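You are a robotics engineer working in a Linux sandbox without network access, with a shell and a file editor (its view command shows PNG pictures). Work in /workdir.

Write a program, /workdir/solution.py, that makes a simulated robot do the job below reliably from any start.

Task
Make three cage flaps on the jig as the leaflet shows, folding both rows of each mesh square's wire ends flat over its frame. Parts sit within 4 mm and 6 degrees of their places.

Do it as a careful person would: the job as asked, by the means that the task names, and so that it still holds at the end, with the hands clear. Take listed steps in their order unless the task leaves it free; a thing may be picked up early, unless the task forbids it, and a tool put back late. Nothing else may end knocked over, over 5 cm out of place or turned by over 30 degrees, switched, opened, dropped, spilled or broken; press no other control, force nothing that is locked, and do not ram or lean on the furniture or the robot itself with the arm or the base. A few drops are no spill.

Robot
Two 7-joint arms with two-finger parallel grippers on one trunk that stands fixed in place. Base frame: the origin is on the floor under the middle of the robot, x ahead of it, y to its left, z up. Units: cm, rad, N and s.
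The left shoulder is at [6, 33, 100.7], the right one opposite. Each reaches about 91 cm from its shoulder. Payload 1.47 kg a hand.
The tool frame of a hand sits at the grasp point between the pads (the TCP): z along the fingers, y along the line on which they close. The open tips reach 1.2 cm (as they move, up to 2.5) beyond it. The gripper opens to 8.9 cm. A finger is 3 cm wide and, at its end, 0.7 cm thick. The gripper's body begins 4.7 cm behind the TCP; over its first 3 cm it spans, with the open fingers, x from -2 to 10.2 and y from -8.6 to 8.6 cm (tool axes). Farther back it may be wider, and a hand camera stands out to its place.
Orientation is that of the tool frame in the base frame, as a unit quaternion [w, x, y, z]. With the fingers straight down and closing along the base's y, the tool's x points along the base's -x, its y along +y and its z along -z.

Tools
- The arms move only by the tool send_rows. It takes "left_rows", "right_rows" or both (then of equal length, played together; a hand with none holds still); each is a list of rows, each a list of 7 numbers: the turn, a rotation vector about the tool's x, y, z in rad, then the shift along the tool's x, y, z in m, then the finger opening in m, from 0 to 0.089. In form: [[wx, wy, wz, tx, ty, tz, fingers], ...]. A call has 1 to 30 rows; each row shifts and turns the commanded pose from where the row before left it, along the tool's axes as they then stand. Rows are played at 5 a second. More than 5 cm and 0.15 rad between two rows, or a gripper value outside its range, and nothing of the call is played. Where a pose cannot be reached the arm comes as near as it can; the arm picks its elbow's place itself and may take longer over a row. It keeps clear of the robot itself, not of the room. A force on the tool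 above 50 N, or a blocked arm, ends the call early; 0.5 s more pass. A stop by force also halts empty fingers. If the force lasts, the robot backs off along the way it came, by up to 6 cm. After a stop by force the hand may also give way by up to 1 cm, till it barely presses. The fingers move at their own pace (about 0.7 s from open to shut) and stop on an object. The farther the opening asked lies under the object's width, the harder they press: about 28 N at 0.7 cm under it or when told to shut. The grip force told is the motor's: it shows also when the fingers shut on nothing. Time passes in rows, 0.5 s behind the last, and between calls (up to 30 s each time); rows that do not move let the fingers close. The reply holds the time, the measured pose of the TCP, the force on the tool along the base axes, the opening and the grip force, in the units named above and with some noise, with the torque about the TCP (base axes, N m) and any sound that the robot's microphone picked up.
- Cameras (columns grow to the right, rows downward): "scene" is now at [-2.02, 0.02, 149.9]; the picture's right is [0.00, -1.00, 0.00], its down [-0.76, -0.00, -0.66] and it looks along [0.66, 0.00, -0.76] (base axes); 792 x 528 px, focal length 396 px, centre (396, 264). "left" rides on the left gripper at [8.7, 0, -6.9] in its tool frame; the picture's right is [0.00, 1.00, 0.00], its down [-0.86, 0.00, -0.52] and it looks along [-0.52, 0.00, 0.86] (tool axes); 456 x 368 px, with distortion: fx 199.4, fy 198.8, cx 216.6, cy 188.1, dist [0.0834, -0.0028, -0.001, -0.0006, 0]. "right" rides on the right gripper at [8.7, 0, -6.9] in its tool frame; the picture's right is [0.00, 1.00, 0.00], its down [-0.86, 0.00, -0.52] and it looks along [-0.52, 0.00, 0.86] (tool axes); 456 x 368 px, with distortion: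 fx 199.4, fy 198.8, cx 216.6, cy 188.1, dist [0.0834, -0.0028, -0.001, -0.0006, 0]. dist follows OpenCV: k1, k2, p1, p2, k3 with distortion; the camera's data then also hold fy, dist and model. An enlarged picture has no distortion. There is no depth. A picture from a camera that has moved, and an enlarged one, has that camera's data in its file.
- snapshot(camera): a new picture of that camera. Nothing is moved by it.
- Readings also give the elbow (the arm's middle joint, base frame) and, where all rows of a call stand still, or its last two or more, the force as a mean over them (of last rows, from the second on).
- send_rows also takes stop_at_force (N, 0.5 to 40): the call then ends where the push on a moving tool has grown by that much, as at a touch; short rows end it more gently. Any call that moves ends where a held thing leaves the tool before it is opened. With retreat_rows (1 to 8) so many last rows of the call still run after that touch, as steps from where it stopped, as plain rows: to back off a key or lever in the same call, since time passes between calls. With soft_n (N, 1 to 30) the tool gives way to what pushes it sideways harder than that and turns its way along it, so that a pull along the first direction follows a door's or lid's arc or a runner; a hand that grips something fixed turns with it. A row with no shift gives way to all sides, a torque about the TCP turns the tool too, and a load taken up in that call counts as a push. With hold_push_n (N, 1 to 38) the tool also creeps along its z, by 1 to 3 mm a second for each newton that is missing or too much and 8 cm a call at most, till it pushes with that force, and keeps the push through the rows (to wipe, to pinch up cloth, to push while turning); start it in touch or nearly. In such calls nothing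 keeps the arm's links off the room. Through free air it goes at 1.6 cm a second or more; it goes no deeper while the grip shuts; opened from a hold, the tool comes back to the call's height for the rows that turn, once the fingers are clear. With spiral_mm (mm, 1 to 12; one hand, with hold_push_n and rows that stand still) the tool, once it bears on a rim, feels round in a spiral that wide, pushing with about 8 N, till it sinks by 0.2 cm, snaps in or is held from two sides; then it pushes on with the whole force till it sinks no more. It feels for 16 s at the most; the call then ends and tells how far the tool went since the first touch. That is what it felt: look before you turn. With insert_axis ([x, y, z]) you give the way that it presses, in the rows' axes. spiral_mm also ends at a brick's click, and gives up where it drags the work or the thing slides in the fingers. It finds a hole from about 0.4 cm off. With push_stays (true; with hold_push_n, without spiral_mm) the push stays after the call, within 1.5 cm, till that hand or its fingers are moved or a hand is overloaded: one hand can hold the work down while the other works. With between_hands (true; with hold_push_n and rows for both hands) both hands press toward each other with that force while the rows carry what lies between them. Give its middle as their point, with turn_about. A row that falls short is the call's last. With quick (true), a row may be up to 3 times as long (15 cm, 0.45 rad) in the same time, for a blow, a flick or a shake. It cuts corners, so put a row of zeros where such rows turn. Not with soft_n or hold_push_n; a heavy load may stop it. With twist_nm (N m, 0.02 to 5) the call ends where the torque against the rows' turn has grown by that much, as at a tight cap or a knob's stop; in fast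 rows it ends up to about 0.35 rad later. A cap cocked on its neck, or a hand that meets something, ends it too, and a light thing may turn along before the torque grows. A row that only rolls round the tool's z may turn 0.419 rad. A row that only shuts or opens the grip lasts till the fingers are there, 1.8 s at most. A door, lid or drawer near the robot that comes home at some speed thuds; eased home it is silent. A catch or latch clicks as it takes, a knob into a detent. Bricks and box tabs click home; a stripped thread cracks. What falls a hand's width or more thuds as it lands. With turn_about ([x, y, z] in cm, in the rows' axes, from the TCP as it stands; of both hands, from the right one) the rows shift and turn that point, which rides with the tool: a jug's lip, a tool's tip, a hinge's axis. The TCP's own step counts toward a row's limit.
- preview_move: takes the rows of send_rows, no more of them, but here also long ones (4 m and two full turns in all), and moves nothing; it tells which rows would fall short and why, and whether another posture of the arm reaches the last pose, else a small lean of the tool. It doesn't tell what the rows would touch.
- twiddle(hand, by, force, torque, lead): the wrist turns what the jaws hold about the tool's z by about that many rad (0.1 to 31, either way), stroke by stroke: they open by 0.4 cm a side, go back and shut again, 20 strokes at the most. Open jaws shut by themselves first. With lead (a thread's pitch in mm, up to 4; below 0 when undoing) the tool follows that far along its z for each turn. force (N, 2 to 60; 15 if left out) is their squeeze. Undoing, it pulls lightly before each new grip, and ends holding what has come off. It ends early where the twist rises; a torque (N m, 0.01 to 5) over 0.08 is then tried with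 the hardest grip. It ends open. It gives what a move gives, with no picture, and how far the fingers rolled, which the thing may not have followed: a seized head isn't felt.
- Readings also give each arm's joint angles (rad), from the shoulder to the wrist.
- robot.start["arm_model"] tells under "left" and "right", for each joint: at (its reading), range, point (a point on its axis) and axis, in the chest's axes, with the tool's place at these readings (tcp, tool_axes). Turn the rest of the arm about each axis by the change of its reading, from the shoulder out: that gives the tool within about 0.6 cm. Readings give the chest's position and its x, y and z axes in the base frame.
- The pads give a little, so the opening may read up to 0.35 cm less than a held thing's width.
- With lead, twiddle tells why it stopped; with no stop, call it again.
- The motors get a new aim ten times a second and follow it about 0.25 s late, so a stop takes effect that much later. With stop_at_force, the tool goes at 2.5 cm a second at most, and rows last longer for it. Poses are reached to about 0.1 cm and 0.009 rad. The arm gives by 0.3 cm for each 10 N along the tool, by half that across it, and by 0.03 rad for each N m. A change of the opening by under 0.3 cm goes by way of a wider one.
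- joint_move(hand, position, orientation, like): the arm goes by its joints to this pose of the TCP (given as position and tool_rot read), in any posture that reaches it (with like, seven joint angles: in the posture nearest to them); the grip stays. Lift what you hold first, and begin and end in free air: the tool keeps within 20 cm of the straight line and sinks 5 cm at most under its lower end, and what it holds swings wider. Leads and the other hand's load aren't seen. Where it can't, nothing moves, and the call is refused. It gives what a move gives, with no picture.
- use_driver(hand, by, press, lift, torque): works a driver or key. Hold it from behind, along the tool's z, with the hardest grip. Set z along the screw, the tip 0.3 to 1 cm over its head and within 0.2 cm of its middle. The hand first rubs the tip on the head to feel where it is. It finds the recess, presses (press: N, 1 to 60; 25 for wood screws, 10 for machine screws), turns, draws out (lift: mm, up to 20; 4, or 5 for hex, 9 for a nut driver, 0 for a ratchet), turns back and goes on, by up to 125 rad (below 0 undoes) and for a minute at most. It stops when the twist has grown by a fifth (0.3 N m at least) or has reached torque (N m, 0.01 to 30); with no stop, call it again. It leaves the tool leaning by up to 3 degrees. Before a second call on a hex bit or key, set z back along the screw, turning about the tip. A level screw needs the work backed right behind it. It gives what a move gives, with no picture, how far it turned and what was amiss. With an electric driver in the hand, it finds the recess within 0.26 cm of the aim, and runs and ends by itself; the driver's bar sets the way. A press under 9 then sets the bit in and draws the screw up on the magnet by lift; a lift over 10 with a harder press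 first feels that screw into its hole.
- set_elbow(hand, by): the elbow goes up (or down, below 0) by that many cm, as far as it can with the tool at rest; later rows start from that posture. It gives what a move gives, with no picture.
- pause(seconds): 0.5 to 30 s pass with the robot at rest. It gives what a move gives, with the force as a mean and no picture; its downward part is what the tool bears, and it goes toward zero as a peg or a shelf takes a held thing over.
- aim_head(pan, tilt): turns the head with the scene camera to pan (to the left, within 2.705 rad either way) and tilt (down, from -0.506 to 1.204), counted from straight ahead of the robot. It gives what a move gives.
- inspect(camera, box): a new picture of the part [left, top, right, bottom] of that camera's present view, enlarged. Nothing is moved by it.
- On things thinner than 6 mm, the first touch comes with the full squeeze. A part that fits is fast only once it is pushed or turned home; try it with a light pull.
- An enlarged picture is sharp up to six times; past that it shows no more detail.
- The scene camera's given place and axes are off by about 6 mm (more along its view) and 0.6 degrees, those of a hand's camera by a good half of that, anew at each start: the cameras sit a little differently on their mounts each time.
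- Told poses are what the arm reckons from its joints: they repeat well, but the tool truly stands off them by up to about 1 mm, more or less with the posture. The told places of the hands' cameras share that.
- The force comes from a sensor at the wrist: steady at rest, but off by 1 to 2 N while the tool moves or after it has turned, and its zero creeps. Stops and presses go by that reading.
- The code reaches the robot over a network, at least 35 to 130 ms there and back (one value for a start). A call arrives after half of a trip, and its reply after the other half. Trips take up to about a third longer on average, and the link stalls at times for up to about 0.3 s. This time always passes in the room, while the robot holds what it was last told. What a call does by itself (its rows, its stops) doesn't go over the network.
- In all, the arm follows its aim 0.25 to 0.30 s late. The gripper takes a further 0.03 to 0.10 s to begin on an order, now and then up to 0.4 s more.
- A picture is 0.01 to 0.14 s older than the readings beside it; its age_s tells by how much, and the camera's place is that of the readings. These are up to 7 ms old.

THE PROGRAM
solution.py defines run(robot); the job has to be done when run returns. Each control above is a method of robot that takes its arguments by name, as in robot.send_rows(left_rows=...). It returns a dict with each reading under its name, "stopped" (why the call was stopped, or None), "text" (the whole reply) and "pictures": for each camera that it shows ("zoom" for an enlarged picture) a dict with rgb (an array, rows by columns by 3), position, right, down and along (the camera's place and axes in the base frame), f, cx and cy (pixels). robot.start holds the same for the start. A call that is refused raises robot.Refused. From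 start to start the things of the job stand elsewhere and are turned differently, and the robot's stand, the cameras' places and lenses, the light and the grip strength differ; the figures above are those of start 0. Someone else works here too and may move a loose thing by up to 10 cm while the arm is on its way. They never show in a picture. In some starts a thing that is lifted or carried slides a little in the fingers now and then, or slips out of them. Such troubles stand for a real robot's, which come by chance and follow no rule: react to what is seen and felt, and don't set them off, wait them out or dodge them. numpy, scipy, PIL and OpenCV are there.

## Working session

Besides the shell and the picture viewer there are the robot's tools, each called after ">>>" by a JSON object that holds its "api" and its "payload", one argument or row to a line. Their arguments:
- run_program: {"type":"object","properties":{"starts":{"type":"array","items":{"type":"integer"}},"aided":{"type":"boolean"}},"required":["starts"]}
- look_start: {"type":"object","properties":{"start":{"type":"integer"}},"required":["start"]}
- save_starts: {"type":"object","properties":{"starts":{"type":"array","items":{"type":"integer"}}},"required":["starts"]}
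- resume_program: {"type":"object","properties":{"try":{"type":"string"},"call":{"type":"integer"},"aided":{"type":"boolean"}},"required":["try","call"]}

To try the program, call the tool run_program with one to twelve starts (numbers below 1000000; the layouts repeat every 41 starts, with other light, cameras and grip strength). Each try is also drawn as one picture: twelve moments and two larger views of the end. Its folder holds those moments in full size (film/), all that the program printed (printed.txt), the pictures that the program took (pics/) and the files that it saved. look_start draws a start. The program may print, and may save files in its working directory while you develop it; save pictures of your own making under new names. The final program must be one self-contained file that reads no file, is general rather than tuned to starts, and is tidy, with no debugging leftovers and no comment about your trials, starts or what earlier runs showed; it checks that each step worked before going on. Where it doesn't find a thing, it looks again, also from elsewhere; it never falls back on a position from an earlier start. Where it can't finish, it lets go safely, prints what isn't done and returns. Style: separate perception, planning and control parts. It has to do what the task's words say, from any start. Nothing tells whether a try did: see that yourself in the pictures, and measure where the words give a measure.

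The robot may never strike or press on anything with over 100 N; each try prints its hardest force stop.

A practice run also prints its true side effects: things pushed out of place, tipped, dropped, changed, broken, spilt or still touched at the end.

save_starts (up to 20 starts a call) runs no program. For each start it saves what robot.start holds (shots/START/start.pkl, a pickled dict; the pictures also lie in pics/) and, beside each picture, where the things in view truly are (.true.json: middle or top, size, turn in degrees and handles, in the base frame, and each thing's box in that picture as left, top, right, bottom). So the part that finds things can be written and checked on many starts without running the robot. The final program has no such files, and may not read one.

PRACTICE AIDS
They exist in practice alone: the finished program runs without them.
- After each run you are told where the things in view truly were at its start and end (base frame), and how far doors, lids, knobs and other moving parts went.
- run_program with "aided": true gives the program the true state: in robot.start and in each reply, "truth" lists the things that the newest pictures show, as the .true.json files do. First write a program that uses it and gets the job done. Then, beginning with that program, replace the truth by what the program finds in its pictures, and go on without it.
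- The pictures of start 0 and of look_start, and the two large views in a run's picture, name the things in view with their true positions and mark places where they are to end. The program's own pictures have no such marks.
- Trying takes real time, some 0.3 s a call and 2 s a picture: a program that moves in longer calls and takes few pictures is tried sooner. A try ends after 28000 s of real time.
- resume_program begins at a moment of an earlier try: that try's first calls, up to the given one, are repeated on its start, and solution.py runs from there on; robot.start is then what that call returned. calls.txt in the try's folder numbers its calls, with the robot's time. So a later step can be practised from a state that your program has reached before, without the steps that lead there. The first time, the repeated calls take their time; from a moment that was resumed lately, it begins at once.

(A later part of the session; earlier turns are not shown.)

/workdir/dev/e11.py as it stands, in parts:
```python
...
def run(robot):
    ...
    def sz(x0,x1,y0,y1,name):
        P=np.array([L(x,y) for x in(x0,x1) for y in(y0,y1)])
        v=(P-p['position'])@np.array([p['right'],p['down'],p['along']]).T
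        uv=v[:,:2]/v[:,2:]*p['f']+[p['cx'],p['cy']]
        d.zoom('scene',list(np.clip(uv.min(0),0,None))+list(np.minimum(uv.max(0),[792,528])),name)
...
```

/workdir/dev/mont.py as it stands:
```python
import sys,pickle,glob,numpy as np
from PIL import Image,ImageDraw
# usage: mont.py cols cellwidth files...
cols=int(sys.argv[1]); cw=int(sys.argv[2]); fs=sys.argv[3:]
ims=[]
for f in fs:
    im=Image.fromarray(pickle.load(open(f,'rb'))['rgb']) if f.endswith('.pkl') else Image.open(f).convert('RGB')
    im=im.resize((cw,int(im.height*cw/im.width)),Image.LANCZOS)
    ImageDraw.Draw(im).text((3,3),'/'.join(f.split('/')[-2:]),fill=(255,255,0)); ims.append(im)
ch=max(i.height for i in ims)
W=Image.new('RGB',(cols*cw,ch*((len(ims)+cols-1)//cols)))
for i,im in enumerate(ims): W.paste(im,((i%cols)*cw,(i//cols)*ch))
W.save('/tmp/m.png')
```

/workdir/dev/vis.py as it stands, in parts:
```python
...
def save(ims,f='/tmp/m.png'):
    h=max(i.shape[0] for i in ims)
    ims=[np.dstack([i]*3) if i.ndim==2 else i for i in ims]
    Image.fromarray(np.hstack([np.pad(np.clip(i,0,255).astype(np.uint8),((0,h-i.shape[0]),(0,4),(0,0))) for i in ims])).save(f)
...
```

```bash
mkdir -p /workdir/src; cd /workdir; cat > src/p1_drawings.py <<'E'
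"""Makes three cage flaps on the jig: meshes over the pegs, frames on the meshes, then both
rows of wire ends of every mesh folded flat over its frame.

The file has five parts: drawings, perception, planning, control and the job itself.
Lengths are in cm and angles in degrees. A pose is a 4 x 4 matrix.
"""
import itertools
from dataclasses import dataclass, field

import cv2
import numpy as np
from numpy.linalg import inv, norm
from scipy import fft, ndimage
from scipy.spatial.transform import Rotation


# ======================================================================================
# Geometry helpers
# ======================================================================================

def pose(x=0.0, y=0.0, z=0.0, yaw=0.0, pitch=0.0, roll=0.0):
    return join([x, y, z], Rotation.from_euler("ZYX", [yaw, pitch, roll], degrees=True).as_matrix())


def join(position, axes):
    result = np.eye(4)
    result[:3, :3], result[:3, 3] = axes, position
    return result


def apply(place, points):
    return np.asarray(points, float) @ place[:3, :3].T + place[:3, 3]


def shifted(place, step):
    return join(place[:3, 3] + step, place[:3, :3])


def raised(place, height):
    return shifted(place, [0, 0, height])


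def yaw_of(place):
    return np.degrees(np.arctan2(place[1, 0], place[0, 0]))


def tilt_of(place):
    return np.degrees(np.arccos(min(1.0, abs(place[2, 2]))))


def turn_between(start, end):
    """The rotation vector (rad, base axes) that takes one pose's axes to the other's."""
    return Rotation.from_matrix(end[:3, :3] @ start[:3, :3].T).as_rotvec()


def apart(one, other):
    """The distance and the angle between two poses."""
    return norm(one[:3, 3] - other[:3, 3]), np.degrees(norm(turn_between(one, other)))


def unit(vectors):
    return vectors / np.maximum(norm(vectors, axis=-1, keepdims=True), 1e-12)


def wrap(angle):
    return (angle + 180) % 360 - 180


def spread(lines, step):
    """Points about `step` apart along polylines, and the direction of the line at each."""
    points, directions = [], []
    for line in lines:
        line = np.asarray(line, float)
        for a, b in zip(line, line[1:]):
            count = max(1, round(norm(b - a) / step))
            points += [a + (b - a) * (i + 0.5) / count for i in range(count)]
            directions += [b - a] * count
    return np.array(points), unit(np.array(directions))


def corners(*spans):
    return np.array(list(itertools.product(*spans)), float)


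# ======================================================================================
# Drawings: the shapes of the parts, the work board and the hand
# ======================================================================================
# A station is one block of the jig. Its origin is on the block's top between the two big
# pegs, x points to the back rail, y to the left. Both parts are drawn as they lie on it.

SIDES = (1, -1)
MESH_PITCH = 1.27
MESH_LINES = (np.arange(6) - 2.5) * MESH_PITCH
MESH_WIRE = 0.06                            # radius
ROW_Y, ROW_KNEE, PRONG = 3.61, 0.5, 0.8     # a row's place, where it bends, its length above that
FRAME_WIRE = 0.11
LEG_Y = 3.35
FRAME_SEAT = 0.3                            # height of the frame's wire over the block

MESH_GRID = ([[(x, y, 0.18) for x in (-4, *MESH_LINES, 4)] for y in MESH_LINES]
             + [[(x, y, 0.06) for y in MESH_LINES] for x in MESH_LINES])
BEND = [(-5.68, 0), (-5.6, 1.1), (-5.43, 2.1), (-4.93, 2.9), (-4.45, 3.22), (-3.93, LEG_Y), (3.97, LEG_Y)]
FRAME_LINE = [(x, y, 0) for x, y in [(7.67, -6.15), *[(x, -y) for x, y in BEND[:0:-1]], *BEND,
                                     (5.67, 4.78), (20.1, 6.8)]]


def row_lines(side, angle, start=0.0):
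    """The six wire ends of one row, folded inward by `angle`."""
    way = np.array([0, -side * np.sin(np.radians(angle)), np.cos(np.radians(angle))])
    return [[(x, side * ROW_Y, ROW_KNEE) + way * k for k in (start, PRONG)] for x in MESH_LINES]


def post(x, radius, shoulder, top_radius, top):
    """The corners of a round peg with a pointed top."""
    turns = np.linspace(0, 2 * np.pi, 16, endpoint=False)
    return np.array([(x + r * np.cos(t), r * np.sin(t), z) for t in turns
                     for r, z in ((radius, 0), (radius, shoulder), (top_radius, top))])


BLOCK = corners((-6.98, 4.2), (-3.85, 3.85), (-1.8, 0))
POSTS = ([post(x, 0.475, 0.5, 0.2, 0.87) for x in (-2.54, 2.54)]
         + [post(x, 0.3, 0.55, 0.12, 0.8) for x in (-6.24, -5.1)])

# The bench's origin is on the work board under the middle of the jig, with a station's axes.
STATIONS = [pose(-3.57, y, 3.0) for y in (0, 11.7, -11.7)]
PLATE = corners((-11.5, 11.5), (-19.75, 19.75), (0, 1.2))


def tip_reach(opening):
    """How far the finger tips reach beyond the TCP; the fingers swing on links."""
    return np.sqrt(5.5 ** 2 - (opening / 2 - 0.9) ** 2) - 3.004
E
cat > src/p2_perception.py <<'E'


# ======================================================================================
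# Perception: drawings are matched against colour cues in calibrated pictures
# ======================================================================================

# Each cue is high on one material; beside it stands the least contrast that counts.
CUES = {
    "mesh": (lambda r, g, b: np.log(g) - 2 * np.log(r), 0.22),
    "steel": (lambda r, g, b: (b - np.median(b / g) * g)
              / cv2.GaussianBlur(np.maximum(r, g), (0, 0), 6), 0.05),
    "plate": (lambda r, g, b: np.log(r / g), 0.12),
    "block": (lambda r, g, b: np.log(g / r), 0.12),
    "brass": (lambda r, g, b: np.log(g / b), 0.2),
    "finger": (lambda r, g, b: -(r + g) / np.percentile(r + g, 80), 0.1),
}


class View:
    """One picture without distortion, with its camera and the parts that fingers hide."""

    def __init__(self, picture, mount_error=(0, 0, 0), screens=()):
        self.rgb = np.asarray(picture["rgb"], np.float32) + 8
        self.axes = np.array([picture["right"], picture["down"], picture["along"]], float)
        self.origin = np.asarray(picture["position"], float) + np.dot(mount_error, self.axes)
        self.focal = picture["f"]
        self.centre = np.array([picture["cx"], picture["cy"]]) - 0.5
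        self.cues = {}
        self.clear = np.pad(np.ones(np.subtract(self.rgb.shape[:2], 8), np.uint8), 4)
        for solid in screens:
            cv2.fillConvexPoly(self.clear, cv2.convexHull(self.pixels(solid).astype(np.int32)), 0)

    def depth(self, points):
        return (points - self.origin) @ self.axes[2]

    def pixels(self, points):
        seen = (points - self.origin) @ self.axes.T
        return seen[..., :2] / np.maximum(seen[..., 2:], 0.5) * self.focal + self.centre

    def rays(self, pixels):
        return np.c_[(pixels - self.centre) / self.focal, np.ones(len(pixels))] @ self.axes

    def cue(self, name):
        if name not in self.cues:
            image = CUES[name][0](*np.moveaxis(self.rgb, 2, 0)).astype(np.float32)
            self.cues[name] = cv2.GaussianBlur(image, (0, 0), 0.8)
        return self.cues[name]

    def shows(self, points):
        return sample(self.clear, self.pixels(points), cv2.BORDER_CONSTANT) > 0


def sample(image, pixels, border=cv2.BORDER_REPLICATE):
    grid = np.clip(pixels, -9, 9999).astype(np.float32).reshape(len(pixels), -1, 2)
    return cv2.remap(image, grid, None, cv2.INTER_LINEAR, borderMode=border).reshape(pixels.shape[:-1])


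@dataclass
class Marks:
    """Points on the wires (radius above 0) or on the outline of a thing."""
    cue: str
    points: np.ndarray
    directions: np.ndarray
    radius: float = 0.0


@dataclass
class Match:
    """A fitted pose, with how many of the marks were in view and how many were found."""
    place: np.ndarray
    seen: int
    found: int

    @property
    def share(self):
        return self.found / max(self.seen, 1)

    @property
    def merit(self):
        return 2 * self.found - self.seen


def outlines(view, place, solids, cue, step):
    """Marks on the outlines that convex solids have in this view."""
    rings = []
    for solid in solids:
        points = apply(place, solid)
        if view.depth(points).min() > 2:
            order = cv2.convexHull(view.pixels(points).astype(np.float32), returnPoints=False)[:, 0]
            rings.append(solid[[*order, order[0]]])
    return [Marks(cue, *spread(rings, step))] if rings else []


def contrast(view, marks, place, reach):
    """Scans across every mark. Gives the scanned pixels, their offsets in cm, the lines'
    directions in the picture, and at each pixel a smooth and a strict measure of contrast."""
    points = apply(place, marks.points)
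    pixels = view.pixels(points)
    along = unit(view.pixels(points + 0.01 * marks.directions @ place[:3, :3].T) - pixels)
    shown = view.shows(points)
    scale = view.focal / max(np.median(view.depth(points[shown] if shown.any() else points)), 5)
    flank = round(2 * (marks.radius * scale + (2.5 if marks.radius else 1.5)))
    count = int(2 * reach * scale) + 2 + flank
    steps = np.arange(-count, count + 1) / 2
    scan = pixels[:, None] + steps[:, None] * (along[:, ::-1] * [1, -1])[:, None]
    levels = ndimage.gaussian_filter1d(sample(view.cue(marks.cue), scan), 0.1 + marks.radius * scale)
    before, middle, after = levels[:, :-2 * flank], levels[:, flank:-flank], levels[:, 2 * flank:]
    smooth = middle - (before + after) / 2 if marks.radius else before - after
    strict = middle - np.maximum(before, after) if marks.radius else smooth
    return scan[:, flank:-flank], steps[flank:-flank] / scale, along, smooth, strict / CUES[marks.cue][1]


def trace(view, marks, place, reach):
    """Looks for each mark within `reach`. Gives the marks found, the normal of the plane
    through the camera on which each must lie, and the number of marks in view."""
    scan, offsets, along, smooth, strict = contrast(view, marks, place, reach)
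    peaks = (smooth[:, 1:-1] >= smooth[:, :-2]) & (smooth[:, 1:-1] > smooth[:, 2:]) & (strict[:, 1:-1] > 1)
    worth = peaks * np.minimum(strict[:, 1:-1], 3) * np.exp(-(offsets[1:-1] / offsets[-1]) ** 2)
    shown = view.shows(apply(place, marks.points))
    hits = np.flatnonzero(shown & peaks.any(1))
    best = worth[hits].argmax(1) + 1
    low, top, high = (smooth[hits, best + k] for k in (-1, 0, 1))
    fraction = 0.5 * (high - low) / (2 * top - low - high)
    pixels = scan[hits, best] + fraction[:, None] * (scan[hits, best + 1] - scan[hits, best])
    normals = unit(np.cross(view.rays(pixels), view.rays(pixels + along[hits])))
    return marks.points[hits], normals, int(shown.sum())


def fit(views, drawing, guess, reach=0.5, slack=(3, 3, 3, 20, 20, 20)):
    """Pulls a drawing from a guessed pose onto the pictures. `slack` tells how far the guess
    may be off, along and about the base axes; `drawing(view, pose)` gives lists of marks."""
    place = guess
    trust = 1 / np.maximum(np.r_[slack[:3], np.radians(slack[3:])], 1e-5) ** 2
    for span in (reach, *np.geomspace(reach, 0.1, 4), 0.07):
        traces = [(*trace(view, marks, place, span), view.origin)
                  for view in views for marks in drawing(view, place)]
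        if sum(len(t[0]) for t in traces) < 6:
            return Match(guess, sum(t[2] for t in traces), 0)
        points, normals = (np.concatenate([t[k] for t in traces]) for k in (0, 1))
        planes = np.concatenate([t[1] @ t[3] for t in traces])
        for _ in range(3):
            moved = apply(place, points)
            misses = (normals * moved).sum(1) - planes
            weights = 1 / (0.04 + span / 4) ** 2 / (1 + (misses / (0.6 * span)) ** 2) ** 2
            slopes = np.c_[normals, np.cross(moved - place[:3, 3], normals)]
            drift = np.r_[place[:3, 3] - guess[:3, 3], turn_between(guess, place)]
            step = -np.linalg.solve(slopes.T * weights @ slopes + np.diag(trust),
                                    slopes.T @ (weights * misses) + trust * drift)
            place = join(place[:3, 3] + step[:3], Rotation.from_rotvec(step[3:]).as_matrix() @ place[:3, :3])
    return Match(place, sum(t[2] for t in traces), len(points))


def top_view(view, cue, plane, size, cell):
    """The cue as seen square on to a plane, and which cells of it the picture shows."""
    x, y = (np.mgrid[:size, :size] - size // 2) * cell
    points = apply(plane, np.dstack([x, y, 0 * x]))
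    blur = 0.4 * cell * view.focal / norm(plane[:3, 3] - view.origin)
    return sample(cv2.GaussianBlur(view.cue(cue), (0, 0), blur), view.pixels(points)), view.shows(points)


def ridges(image, level):
    """Thin bright lines as complex numbers: the strength, at twice the line's direction."""
    image = cv2.GaussianBlur(image, (0, 0), 1.0)
    xx, yy, xy = (cv2.Sobel(image, -1, *order) / 4 for order in ((0, 2), (2, 0), (1, 1)))
    line = (xx - yy) + 2j * xy
    strength = np.clip(np.minimum(abs(line), -(xx + yy)), 0, None)
    return line / (abs(line) + 1e-9) * np.tanh(strength / (0.5 * level))


def search(images, planes, cell, points, weights, yaws, radius, count):
    """Slides a template of weighted points over top views, at every yaw. Complex weights
    stand for lines and turn with it. Gives the poses of the `count` best separate peaks."""
    size = images[0].shape[0]
    spectra = fft.fft2(np.array(images, np.complex64))
    inside = norm(np.mgrid[:size, :size] - size // 2, axis=0) * cell <= radius
    best, which = np.full((size, size), -np.inf), np.zeros((2, size, size))
    for yaw in yaws:
        template = np.zeros((size, size), np.complex64)
        cells = np.rint(apply(pose(yaw=yaw), points)[:, :2] / cell).astype(int)
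        spin = np.exp(2j * np.radians(yaw)) if np.iscomplexobj(weights) else 1
        np.add.at(template, tuple(cells.T), weights * spin)
        scores = fft.ifft2(spectra * fft.fft2(template).conj()).real
        better = inside & (scores.max(0) > best)
        best[better] = scores[:, better].max(0)
        which[0, better], which[1, better] = scores[:, better].argmax(0), yaw
    peaks = np.argwhere(inside & (best == ndimage.maximum_filter(best, 25)))
    peaks = peaks[np.argsort(-best[tuple(peaks.T)])[:count]]
    return [planes[int(which[0, i, j])] @ pose((i - size // 2) * cell, (j - size // 2) * cell, 0, which[1, i, j])
            for i, j in peaks]


def search_wires(view, marks, planes, yaws, radius, count):
    cell = 0.125
    near = norm(marks.points, axis=1) < 8
    points, directions = marks.points[near], marks.directions[near]
    size = fft.next_fast_len(int(2 * (radius + norm(points, axis=1).max()) / cell))
    tops = [top_view(view, marks.cue, plane @ pose(z=points[:, 2].mean()), size, cell) for plane in planes]
    images = [ridges(image, CUES[marks.cue][1]) * shown for image, shown in tops]
    return search(images, planes, cell, points, (directions[:, 0] + 1j * directions[:, 1]) ** 2,
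                  yaws, radius, count)


GRID_MARKS = Marks("mesh", *spread(MESH_GRID, 0.55), MESH_WIRE)
FRAME_MARKS = Marks("steel", *spread([FRAME_LINE], 0.3), FRAME_WIRE)


def row_marks(side, angle):
    return Marks("mesh", *spread(row_lines(side, angle, 0.2), 0.2), MESH_WIRE)
E
cat > dev/lib.py <<'E'
import pickle,glob,time,sys,os
from PIL import Image
for _f in sorted(glob.glob('/workdir/src/p*.py')): exec(compile(open(_f).read(),_f,'exec'))
np.set_printoptions(precision=3,suppress=True,linewidth=170)
LAY=pickle.load(open('/workdir/dev/layouts.pkl','rb'))
def load(f):
    p=pickle.load(open(f,'rb'))
    if 'dist' in p:
        K=np.array([[p['f'],0,p['cx']-.5],[0,p['fy'],p['cy']-.5],[0,0,1]]); K2=K.copy(); K2[1,1]=p['f']
        p['rgb']=cv2.undistort(p['rgb'],K,np.array(p['dist']),None,K2)
    return p
def toolof(p,h):
    st=p['read']; q=st[h+'_tool_rot']; return join(st[h+'_position'],Rotation.from_quat(q[1:]+q[:1]).as_matrix())
def bench_true(s):
    L=LAY[s%41]; a=float(L['a']); a=np.degrees(a) if abs(a)<3.2 else a
    return pose(L['J'][0],L['J'][1],75.2,a)
def true_pose(t):
    c=t['centre']; T=pose(*c,t['yaw']+90)
    return T@pose(0,0,-0.22) if 'mesh' in t['name'] else T@pose(-7.22,-0.32,0)
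def overlay(view,items,k=2):
    im=cv2.resize(np.clip(view.rgb-8,0,255).astype(np.uint8),None,fx=k,fy=k,interpolation=cv2.INTER_CUBIC)
    e=cv2.resize(view.clear,None,fx=k,fy=k,interpolation=cv2.INTER_NEAREST); e=e!=cv2.erode(e,np.ones((3,3))); im[e]=(0,128,255)
    cols=[(255,0,255),(0,255,255),(255,0,0),(0,0,255)]
    for i,(dr,T) in enumerate(items):
        for m in dr(view,T):
            for u in (view.pixels(apply(T,m.points))+.5)*k-.5:
                if abs(u).max()<5000: cv2.circle(im,tuple(int(round(x*4)) for x in u),5,cols[i%4],-1,cv2.LINE_AA,2)
    return im
def sheet(ims,cols,f='/tmp/m.png',w=None):
    if w: ims=[cv2.resize(i,(w,int(i.shape[0]*w/i.shape[1])),interpolation=cv2.INTER_AREA) for i in ims]
    h=max(i.shape[0] for i in ims); w=max(i.shape[1] for i in ims)
    W=np.zeros((h*((len(ims)+cols-1)//cols),w*cols,3),np.uint8)
    for i,im in enumerate(ims): W[i//cols*h:i//cols*h+im.shape[0],i%cols*w:i%cols*w+im.shape[1]]=im
    Image.fromarray(W).save(f)
def six(T): return np.r_[T[:3,3],Rotation.from_matrix(T[:3,:3]).as_euler('ZYX',degrees=True)].round(2)
E
cat > /tmp/t1.py <<'E'
exec(open('/workdir/dev/lib.py').read())
dr=lambda v,T: outlines(v,T,[BLOCK],'block',0.4)+outlines(v,T,POSTS,'brass',0.2)
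ims=[]
for s in (1,10):
  for h,st in(('l',1),('r',2)):
    T0=bench_true(s)@STATIONS[st]
    for i in range(1,6):
        v=View(load(f'/workdir/runs/015_start{s}/{h}_b{i}.pkl'))
        t=time.time(); m=fit([v],dr,T0,1.0,(2,2,2,1,1,3))
        print(s,h,i,six(inv(T0)@m.place),m.seen,m.found,round(time.time()-t,2))
        if s==1 and h=='l' or (i==1 and s==10 and h=='r'): ims.append(overlay(v,[(dr,m.place)]))
sheet(ims,3,w=640)
E
python3 /tmp/t1.py
```

```text
1 l 1 [ 0.22  0.39  0.51  0.38  0.96 -0.29] 198 123 0.02
1 l 2 [-0.14  0.36  0.58  0.26  0.02 -0.22] 178 108 0.01
1 l 3 [-0.16  0.42  0.73  0.51  0.08  0.94] 195 128 0.01
1 l 4 [ 0.42 -0.11  0.7   0.03  0.09 -0.84] 198 125 0.01
1 l 5 [ 0.01 -0.4   0.6   0.11 -0.23 -0.24] 179 139 0.01
1 r 1 [0. 0. 0. 0. 0. 0.] 198 0 0.0
1 r 2 [ 0.26 -0.   -0.06 -0.43 -0.   -0.02] 178 13 0.01
1 r 3 [ 0.33 -1.4  -0.1   0.24 -0.37  1.17] 202 144 0.01
1 r 4 [0. 0. 0. 0. 0. 0.] 194 0 0.0
1 r 5 [ 0.12 -1.18 -0.23  0.16 -0.53  0.81] 189 165 0.01
10 l 1 [ 0.17 -0.12  0.12 -0.02  1.02 -0.16] 194 135 0.01
10 l 2 [ 0.04 -0.12  0.25 -0.29 -0.22 -0.2 ] 178 123 0.01
10 l 3 [ 0.29  0.35  0.31  0.14 -0.27  1.26] 193 137 0.01
10 l 4 [-0.18 -0.26  0.33 -0.45  0.2  -1.31] 198 130 0.01
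10 l 5 [-0.42  0.12  0.19 -0.32 -0.01 -0.39] 179 147 0.01
10 r 1 [0. 0. 0. 0. 0. 0.] 198 0 0.0
10 r 2 [-0.23 -1.44  0.19  0.34 -0.27  0.1 ] 178 112 0.01
10 r 3 [-0.03 -1.63  0.41  0.59 -0.1   1.12] 202 126 0.01
10 r 4 [ 0.04 -1.25  0.3   0.29  0.51 -0.48] 178 114 0.01
10 r 5 [ 0.15 -1.63  0.38  0.49 -0.19  0.66] 191 153 0.01
```

View /tmp/m.png

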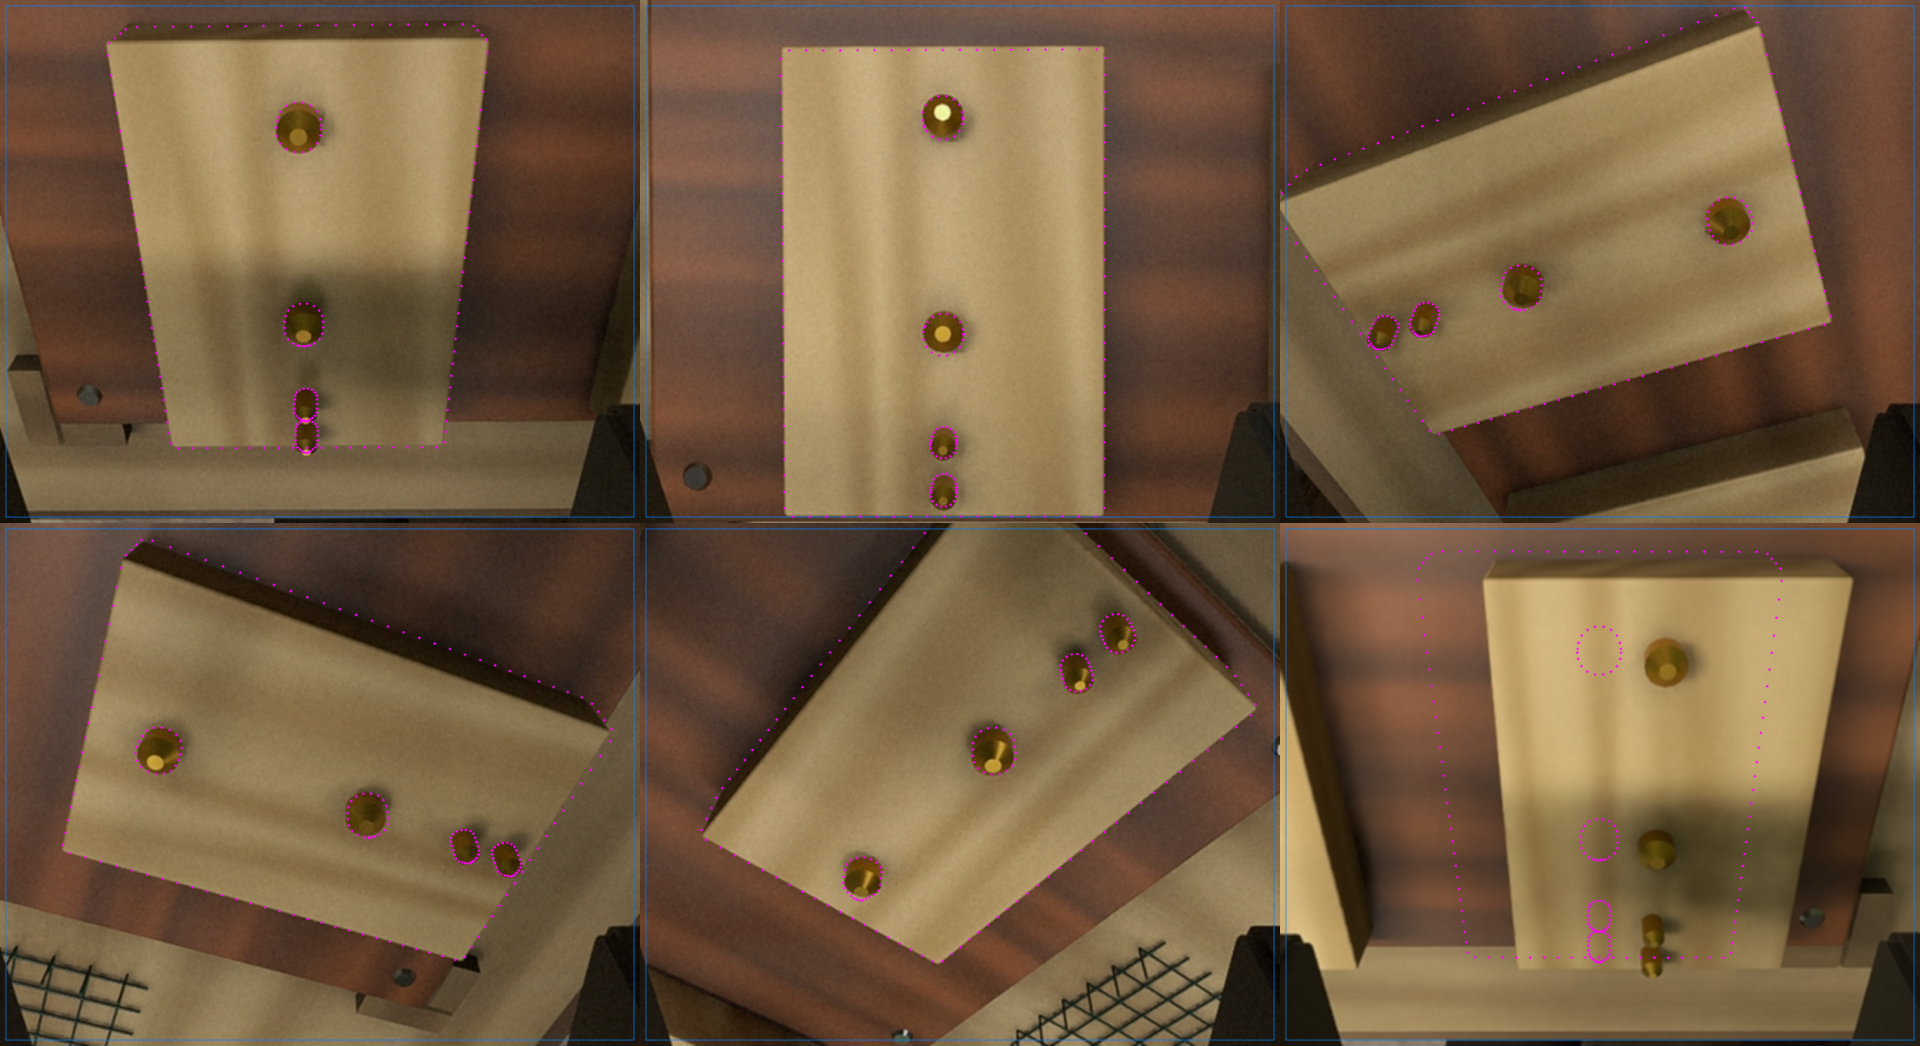

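```bash
cd /workdir; python3 - <<'E'
s=open('dev/lib.py').read()
s=s.replace("return pose(L['J'][0],L['J'][1],75.2,a)","return pose(L['J'][0],L['J'][1],75.2,a)@pose(-3.57,-0.72)")
open('dev/lib.py','w').write(s)
s=open('src/p1_drawings.py').read()
s=s.replace("STATIONS = [pose(-3.57, y, 3.0) for y in (0, 11.7, -11.7)]","STATIONS = [pose(0, y, 3.0) for y in (0, 12.4, -12.4)]").replace("(-1.8, 0)","(-1.2, 0)")
open('src/p1_drawings.py','w').write(s)
E
cat > dev/ba.py <<'E'
exec(open('/workdir/dev/lib.py').read())
from scipy.optimize import least_squares
import copy
names='bx0 bx1 bw bh pr psh ptr ptop px q1 q2 qr qsh qtr qtop sx pitch sy'.split()
D0=np.array([-6.98,4.2,3.85,1.2,.475,.5,.2,.87,2.54,-6.24,-5.1,.3,.55,.12,.8,0,12.4,0])
def solids(D):
    return [corners((D[0],D[1]),(-D[2],D[2]),(-D[3],0))]+[post(x,*D[4:8]) for x in(-D[8],D[8])]+[post(x,*D[11:15]) for x in D[9:11]]
data=[];cams=[]
for s in (1,10,16,22,7):
  for h,sg in(('l',1),('r',-1)):
    fs=sorted(glob.glob(f'/workdir/runs/015_start{s}/{h}_b[1-5].pkl'))
    if fs: cams.append((s,h))
    for f in fs: data.append(dict(v=View(load(f)),s=s,sg=sg,c=len(cams)-1))
D=D0.copy()
def retrace(D):
    S=solids(D); dr=lambda v,T: outlines(v,T,S[:1],'block',0.4)+outlines(v,T,S[1:],'brass',0.2)
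    for d in data:
        v=d['v']; m=fit([v],dr,bench_true(d['s'])@pose(0,12.4*d['sg'],3),1.0,(2,2,2,1,1,3)); d['m']=m; d['pix']=[]
        for k,so in enumerate(S):
            mk=outlines(v,m.place,[so],'brass' if k else 'block',0.2 if k else 0.3)[0]
            scan,off,al,sm,st=contrast(v,mk,m.place,0.14)
            b=sm.argmax(1); ok=(st.max(1)>1)&(b>0)&(b<sm.shape[1]-1)&v.shows(apply(m.place,mk.points))
            d['pix'].append(scan[np.arange(len(b)),b][ok])
def moved(v,c,e=0):
    w=copy.copy(v); w.origin=v.origin+c[:3]@v.axes+e; w.axes=Rotation.from_rotvec(c[3:]).as_matrix()@v.axes; return w
nD=len(D0); nc=len(cams)
def res1(d,D,c,e):
    w=moved(d['v'],c,e); T=bench_true(d['s'])@pose(D[15],D[16]*d['sg']+D[17],3); out=[]
    for so,px in zip(solids(D),d['pix']):
        if not len(px): continue
        u=w.pixels(apply(T,so)); o=cv2.convexHull(u.astype(np.float32),returnPoints=False)[:,0]; a=u[o]; b=np.roll(a,-1,0)
        n=unit((b-a)[:,::-1]*[1,-1]); out.append(((px[:,None]-a)*n).sum(2).max(1))
    r=np.concatenate(out); return np.sign(r)*np.sqrt(2*np.log1p(r*r/2))/1.5
C=np.zeros((nc,6)); E=np.zeros((len(data),3))
for it in range(3):
    retrace(D)
    if it==0:
        for c in range(nc): C[c,:3]=np.mean([d['v'].axes@((bench_true(d['s'])@pose(0,12.4*d['sg'],3))[:3,3]-d['m'].place[:3,3]) for d in data if d['c']==c],0)
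    for k in range(8):
        x=np.r_[D,C.ravel(),E.ravel()]; sig=np.r_[np.full(nD,.3),np.tile([.4,.4,.4,.006,.006,.006],nc),np.full(E.size,.04)]; x0=np.r_[D0,np.zeros(len(x)-nD)]
        H=np.diag(1/sig**2); g=(x-x0)/sig**2; tot=[]
        for i,d in enumerate(data):
            idx=np.r_[0:nD,nD+6*d['c']+np.arange(6),nD+6*nc+3*i+np.arange(3)]; f=lambda y:res1(d,y[:nD],y[nD:nD+6],y[nD+6:]); y=x[idx]; r=f(y)
            J=np.array([(f(y+1e-4*np.eye(len(y))[j])-r)/1e-4 for j in range(len(y))]).T
            H[np.ix_(idx,idx)]+=J.T@J; g[idx]+=J.T@r; tot.append(r)
        x=x-0.6*np.linalg.solve(H,g); D=x[:nD]; C=x[nD:nD+6*nc].reshape(-1,6); E=x[nD+6*nc:].reshape(-1,3)
    print(np.concatenate(tot).std(),dict(zip(names,D.round(3).tolist())))
for c,k in zip(C,cams): print(k,c[:3],np.degrees(c[3:]))
print('view err',E.std(0),abs(E).max(0)); print([round(d['m'].share,2) for d in data])
pickle.dump(dict(zip(cams,C)),open('/workdir/dev/mounts.pkl','wb'))
E
time python3 dev/ba.py
```

```text
0.3259197850607407 {'bx0': -7.023, 'bx1': 4.242, 'bw': 3.843, 'bh': 1.759, 'pr': 0.447, 'psh': 0.504, 'ptr': 0.201, 'ptop': 0.777, 'px': 2.52, 'q1': -6.309, 'q2': -5.148, 'qr': 0.254, 'qsh': 0.552, 'qtr': 0.278, 'qtop': 0.685, 'sx': 0.046, 'pitch': 12.477, 'sy': 0.038}
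0.3222675394666231 {'bx0': -7.023, 'bx1': 4.244, 'bw': 3.844, 'bh': 1.756, 'pr': 0.447, 'psh': 0.51, 'ptr': 0.152, 'ptop': 0.829, 'px': 2.52, 'q1': -6.31, 'q2': -5.152, 'qr': 0.254, 'qsh': 0.55, 'qtr': 0.28, 'qtop': 0.685, 'sx': 0.047, 'pitch': 12.478, 'sy': 0.038}
0.3216449433064142 {'bx0': -7.022, 'bx1': 4.244, 'bw': 3.843, 'bh': 1.752, 'pr': 0.446, 'psh': 0.51, 'ptr': 0.146, 'ptop': 0.834, 'px': 2.519, 'q1': -6.309, 'q2': -5.151, 'qr': 0.254, 'qsh': 0.55, 'qtr': 0.28, 'qtop': 0.685, 'sx': 0.047, 'pitch': 12.477, 'sy': 0.038}
(1, 'l') [ 0.398 -0.038  0.57 ] [-0.244  0.34  -0.258]
(1, 'r') [-0.228  0.19  -0.188] [0.024 0.187 0.236]
(10, 'l') [-0.139  0.076  0.234] [0.065 0.329 0.247]
(10, 'r') [ 0.067 -0.3    0.121] [-0.056  0.109 -0.22 ]
(16, 'l') [ 0.267 -0.134 -0.826] [0.175 0.313 0.074]
(16, 'r') [0.245 0.073 0.093] [ 0.315  0.009 -0.12 ]
(22, 'l') [-0.11  -0.034 -0.036] [0.177 0.18  0.19 ]
(22, 'r') [-0.013 -0.086  0.375] [-0.223  0.014 -0.015]
(7, 'r') [-0.072  0.45   0.991] [-0.117 -0.093  0.308]
view err [0.063 0.042 0.016] [0.218 0.117 0.051]
[0.63, 0.65, 0.7, 0.64, 0.82, 0.7, 0.72, 0.74, 0.69, 0.89, 0.67, 0.71, 0.73, 0.66, 0.84, 0.64, 0.66, 0.72, 0.65, 0.83, 0.65, 0.65, 0.71, 0.65, 0.82, 0.67, 0.66, 0.73, 0.65, 0.88, 0.67, 0.67, 0.69, 0.64, 0.8, 0.69, 0.68, 0.72, 0.67, 0.87, 0.8, 0.68, 0.75, 0.71, 0.87]
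real	0m20.080s
user	0m20.031s
sys	0m0.118s
```

```bash
cd /workdir; python3 - <<'E'
s=open('dev/lib.py').read()
s=s.replace("@pose(-3.57,-0.72)","@pose(-3.525,-0.68)")
s+='''
import copy
MOUNTS=pickle.load(open('/workdir/dev/mounts.pkl','rb'))
def true_view(s,name):
    p=load(f'/workdir/runs/015_start{s}/{name}.pkl'); v=View(p); c=MOUNTS[(s,name[0])]
    v.origin=v.origin+c[:3]@v.axes; v.axes=Rotation.from_rotvec(c[3:]).as_matrix()@v.axes; v.p=p; return v
def rect(v,T,x0,x1,y0,y1,z,ppc,every=1):
    xs=np.arange(x1,x0,-1/ppc); ys=np.arange(y1,y0,-1/ppc); X,Y=np.meshgrid(xs,ys,indexing='ij')
    uv=v.pixels(apply(T,np.dstack([X,Y,0*X+z]))).astype(np.float32)
    im=np.clip(cv2.remap(v.rgb,uv,None,cv2.INTER_CUBIC)*1.15,0,255).astype(np.uint8); o=im.copy()
    for x in range(int(np.ceil(x0)),int(x1)+1,every):
        r=int(round((x1-x)*ppc)); cv2.line(o,(0,r),(im.shape[1],r),(0,0,255),1)
    for y in range(int(np.ceil(y0)),int(y1)+1,every):
        c=int(round((y1-y)*ppc)); cv2.line(o,(c,0),(c,im.shape[0]),(0,0,255),1)
    im=(im*.8+o*.2).astype(np.uint8)
    for x in range(int(np.ceil(x0)),int(x1)+1,every): cv2.putText(im,str(x),(0,int(round((x1-x)*ppc))),0,.4,(0,255,255))
    for y in range(int(np.ceil(y0)),int(y1)+1,every): cv2.putText(im,str(y),(int(round((y1-y)*ppc)),12),0,.35,(0,255,255))
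    return im
'''
open('dev/lib.py','w').write(s)
E
cat > /tmp/t2.py <<'E'
exec(open('/workdir/dev/lib.py').read())
B=bench_true(10)
l,r=true_view(10,'l_b6'),true_view(10,'r_b6')
lw,rw=true_view(10,'l_fr1'),true_view(10,'r_fr1')
sheet([rect(l,B,-10,18,4,28,1.2,19,2),rect(r,B,-10,18,-28,-4,1.2,19,2),rect(lw,B,-2,30,20,48,2.0,17,2),rect(rw,B,-2,30,-48,-18,2.0,16,2),
 rect(true_view(10,'l_w'),B,-16,16,16,46,0,16,2),rect(true_view(10,'r_w'),B,-16,16,-46,-16,0,16,2),rect(lw,B,8,30,14,32,0,24,2),rect(rw,B,8,30,-26,-6,0,24,2)],4)
E
python3 /tmp/t2.py;  cp /tmp/m.png /tmp/m2.png; python3 dev/mont.py 3 640 runs/015_start10/s_{jig,left,right}.pkl runs/015_start7/s_{jig,left,right}.pkl
```

```text
(no output)
```

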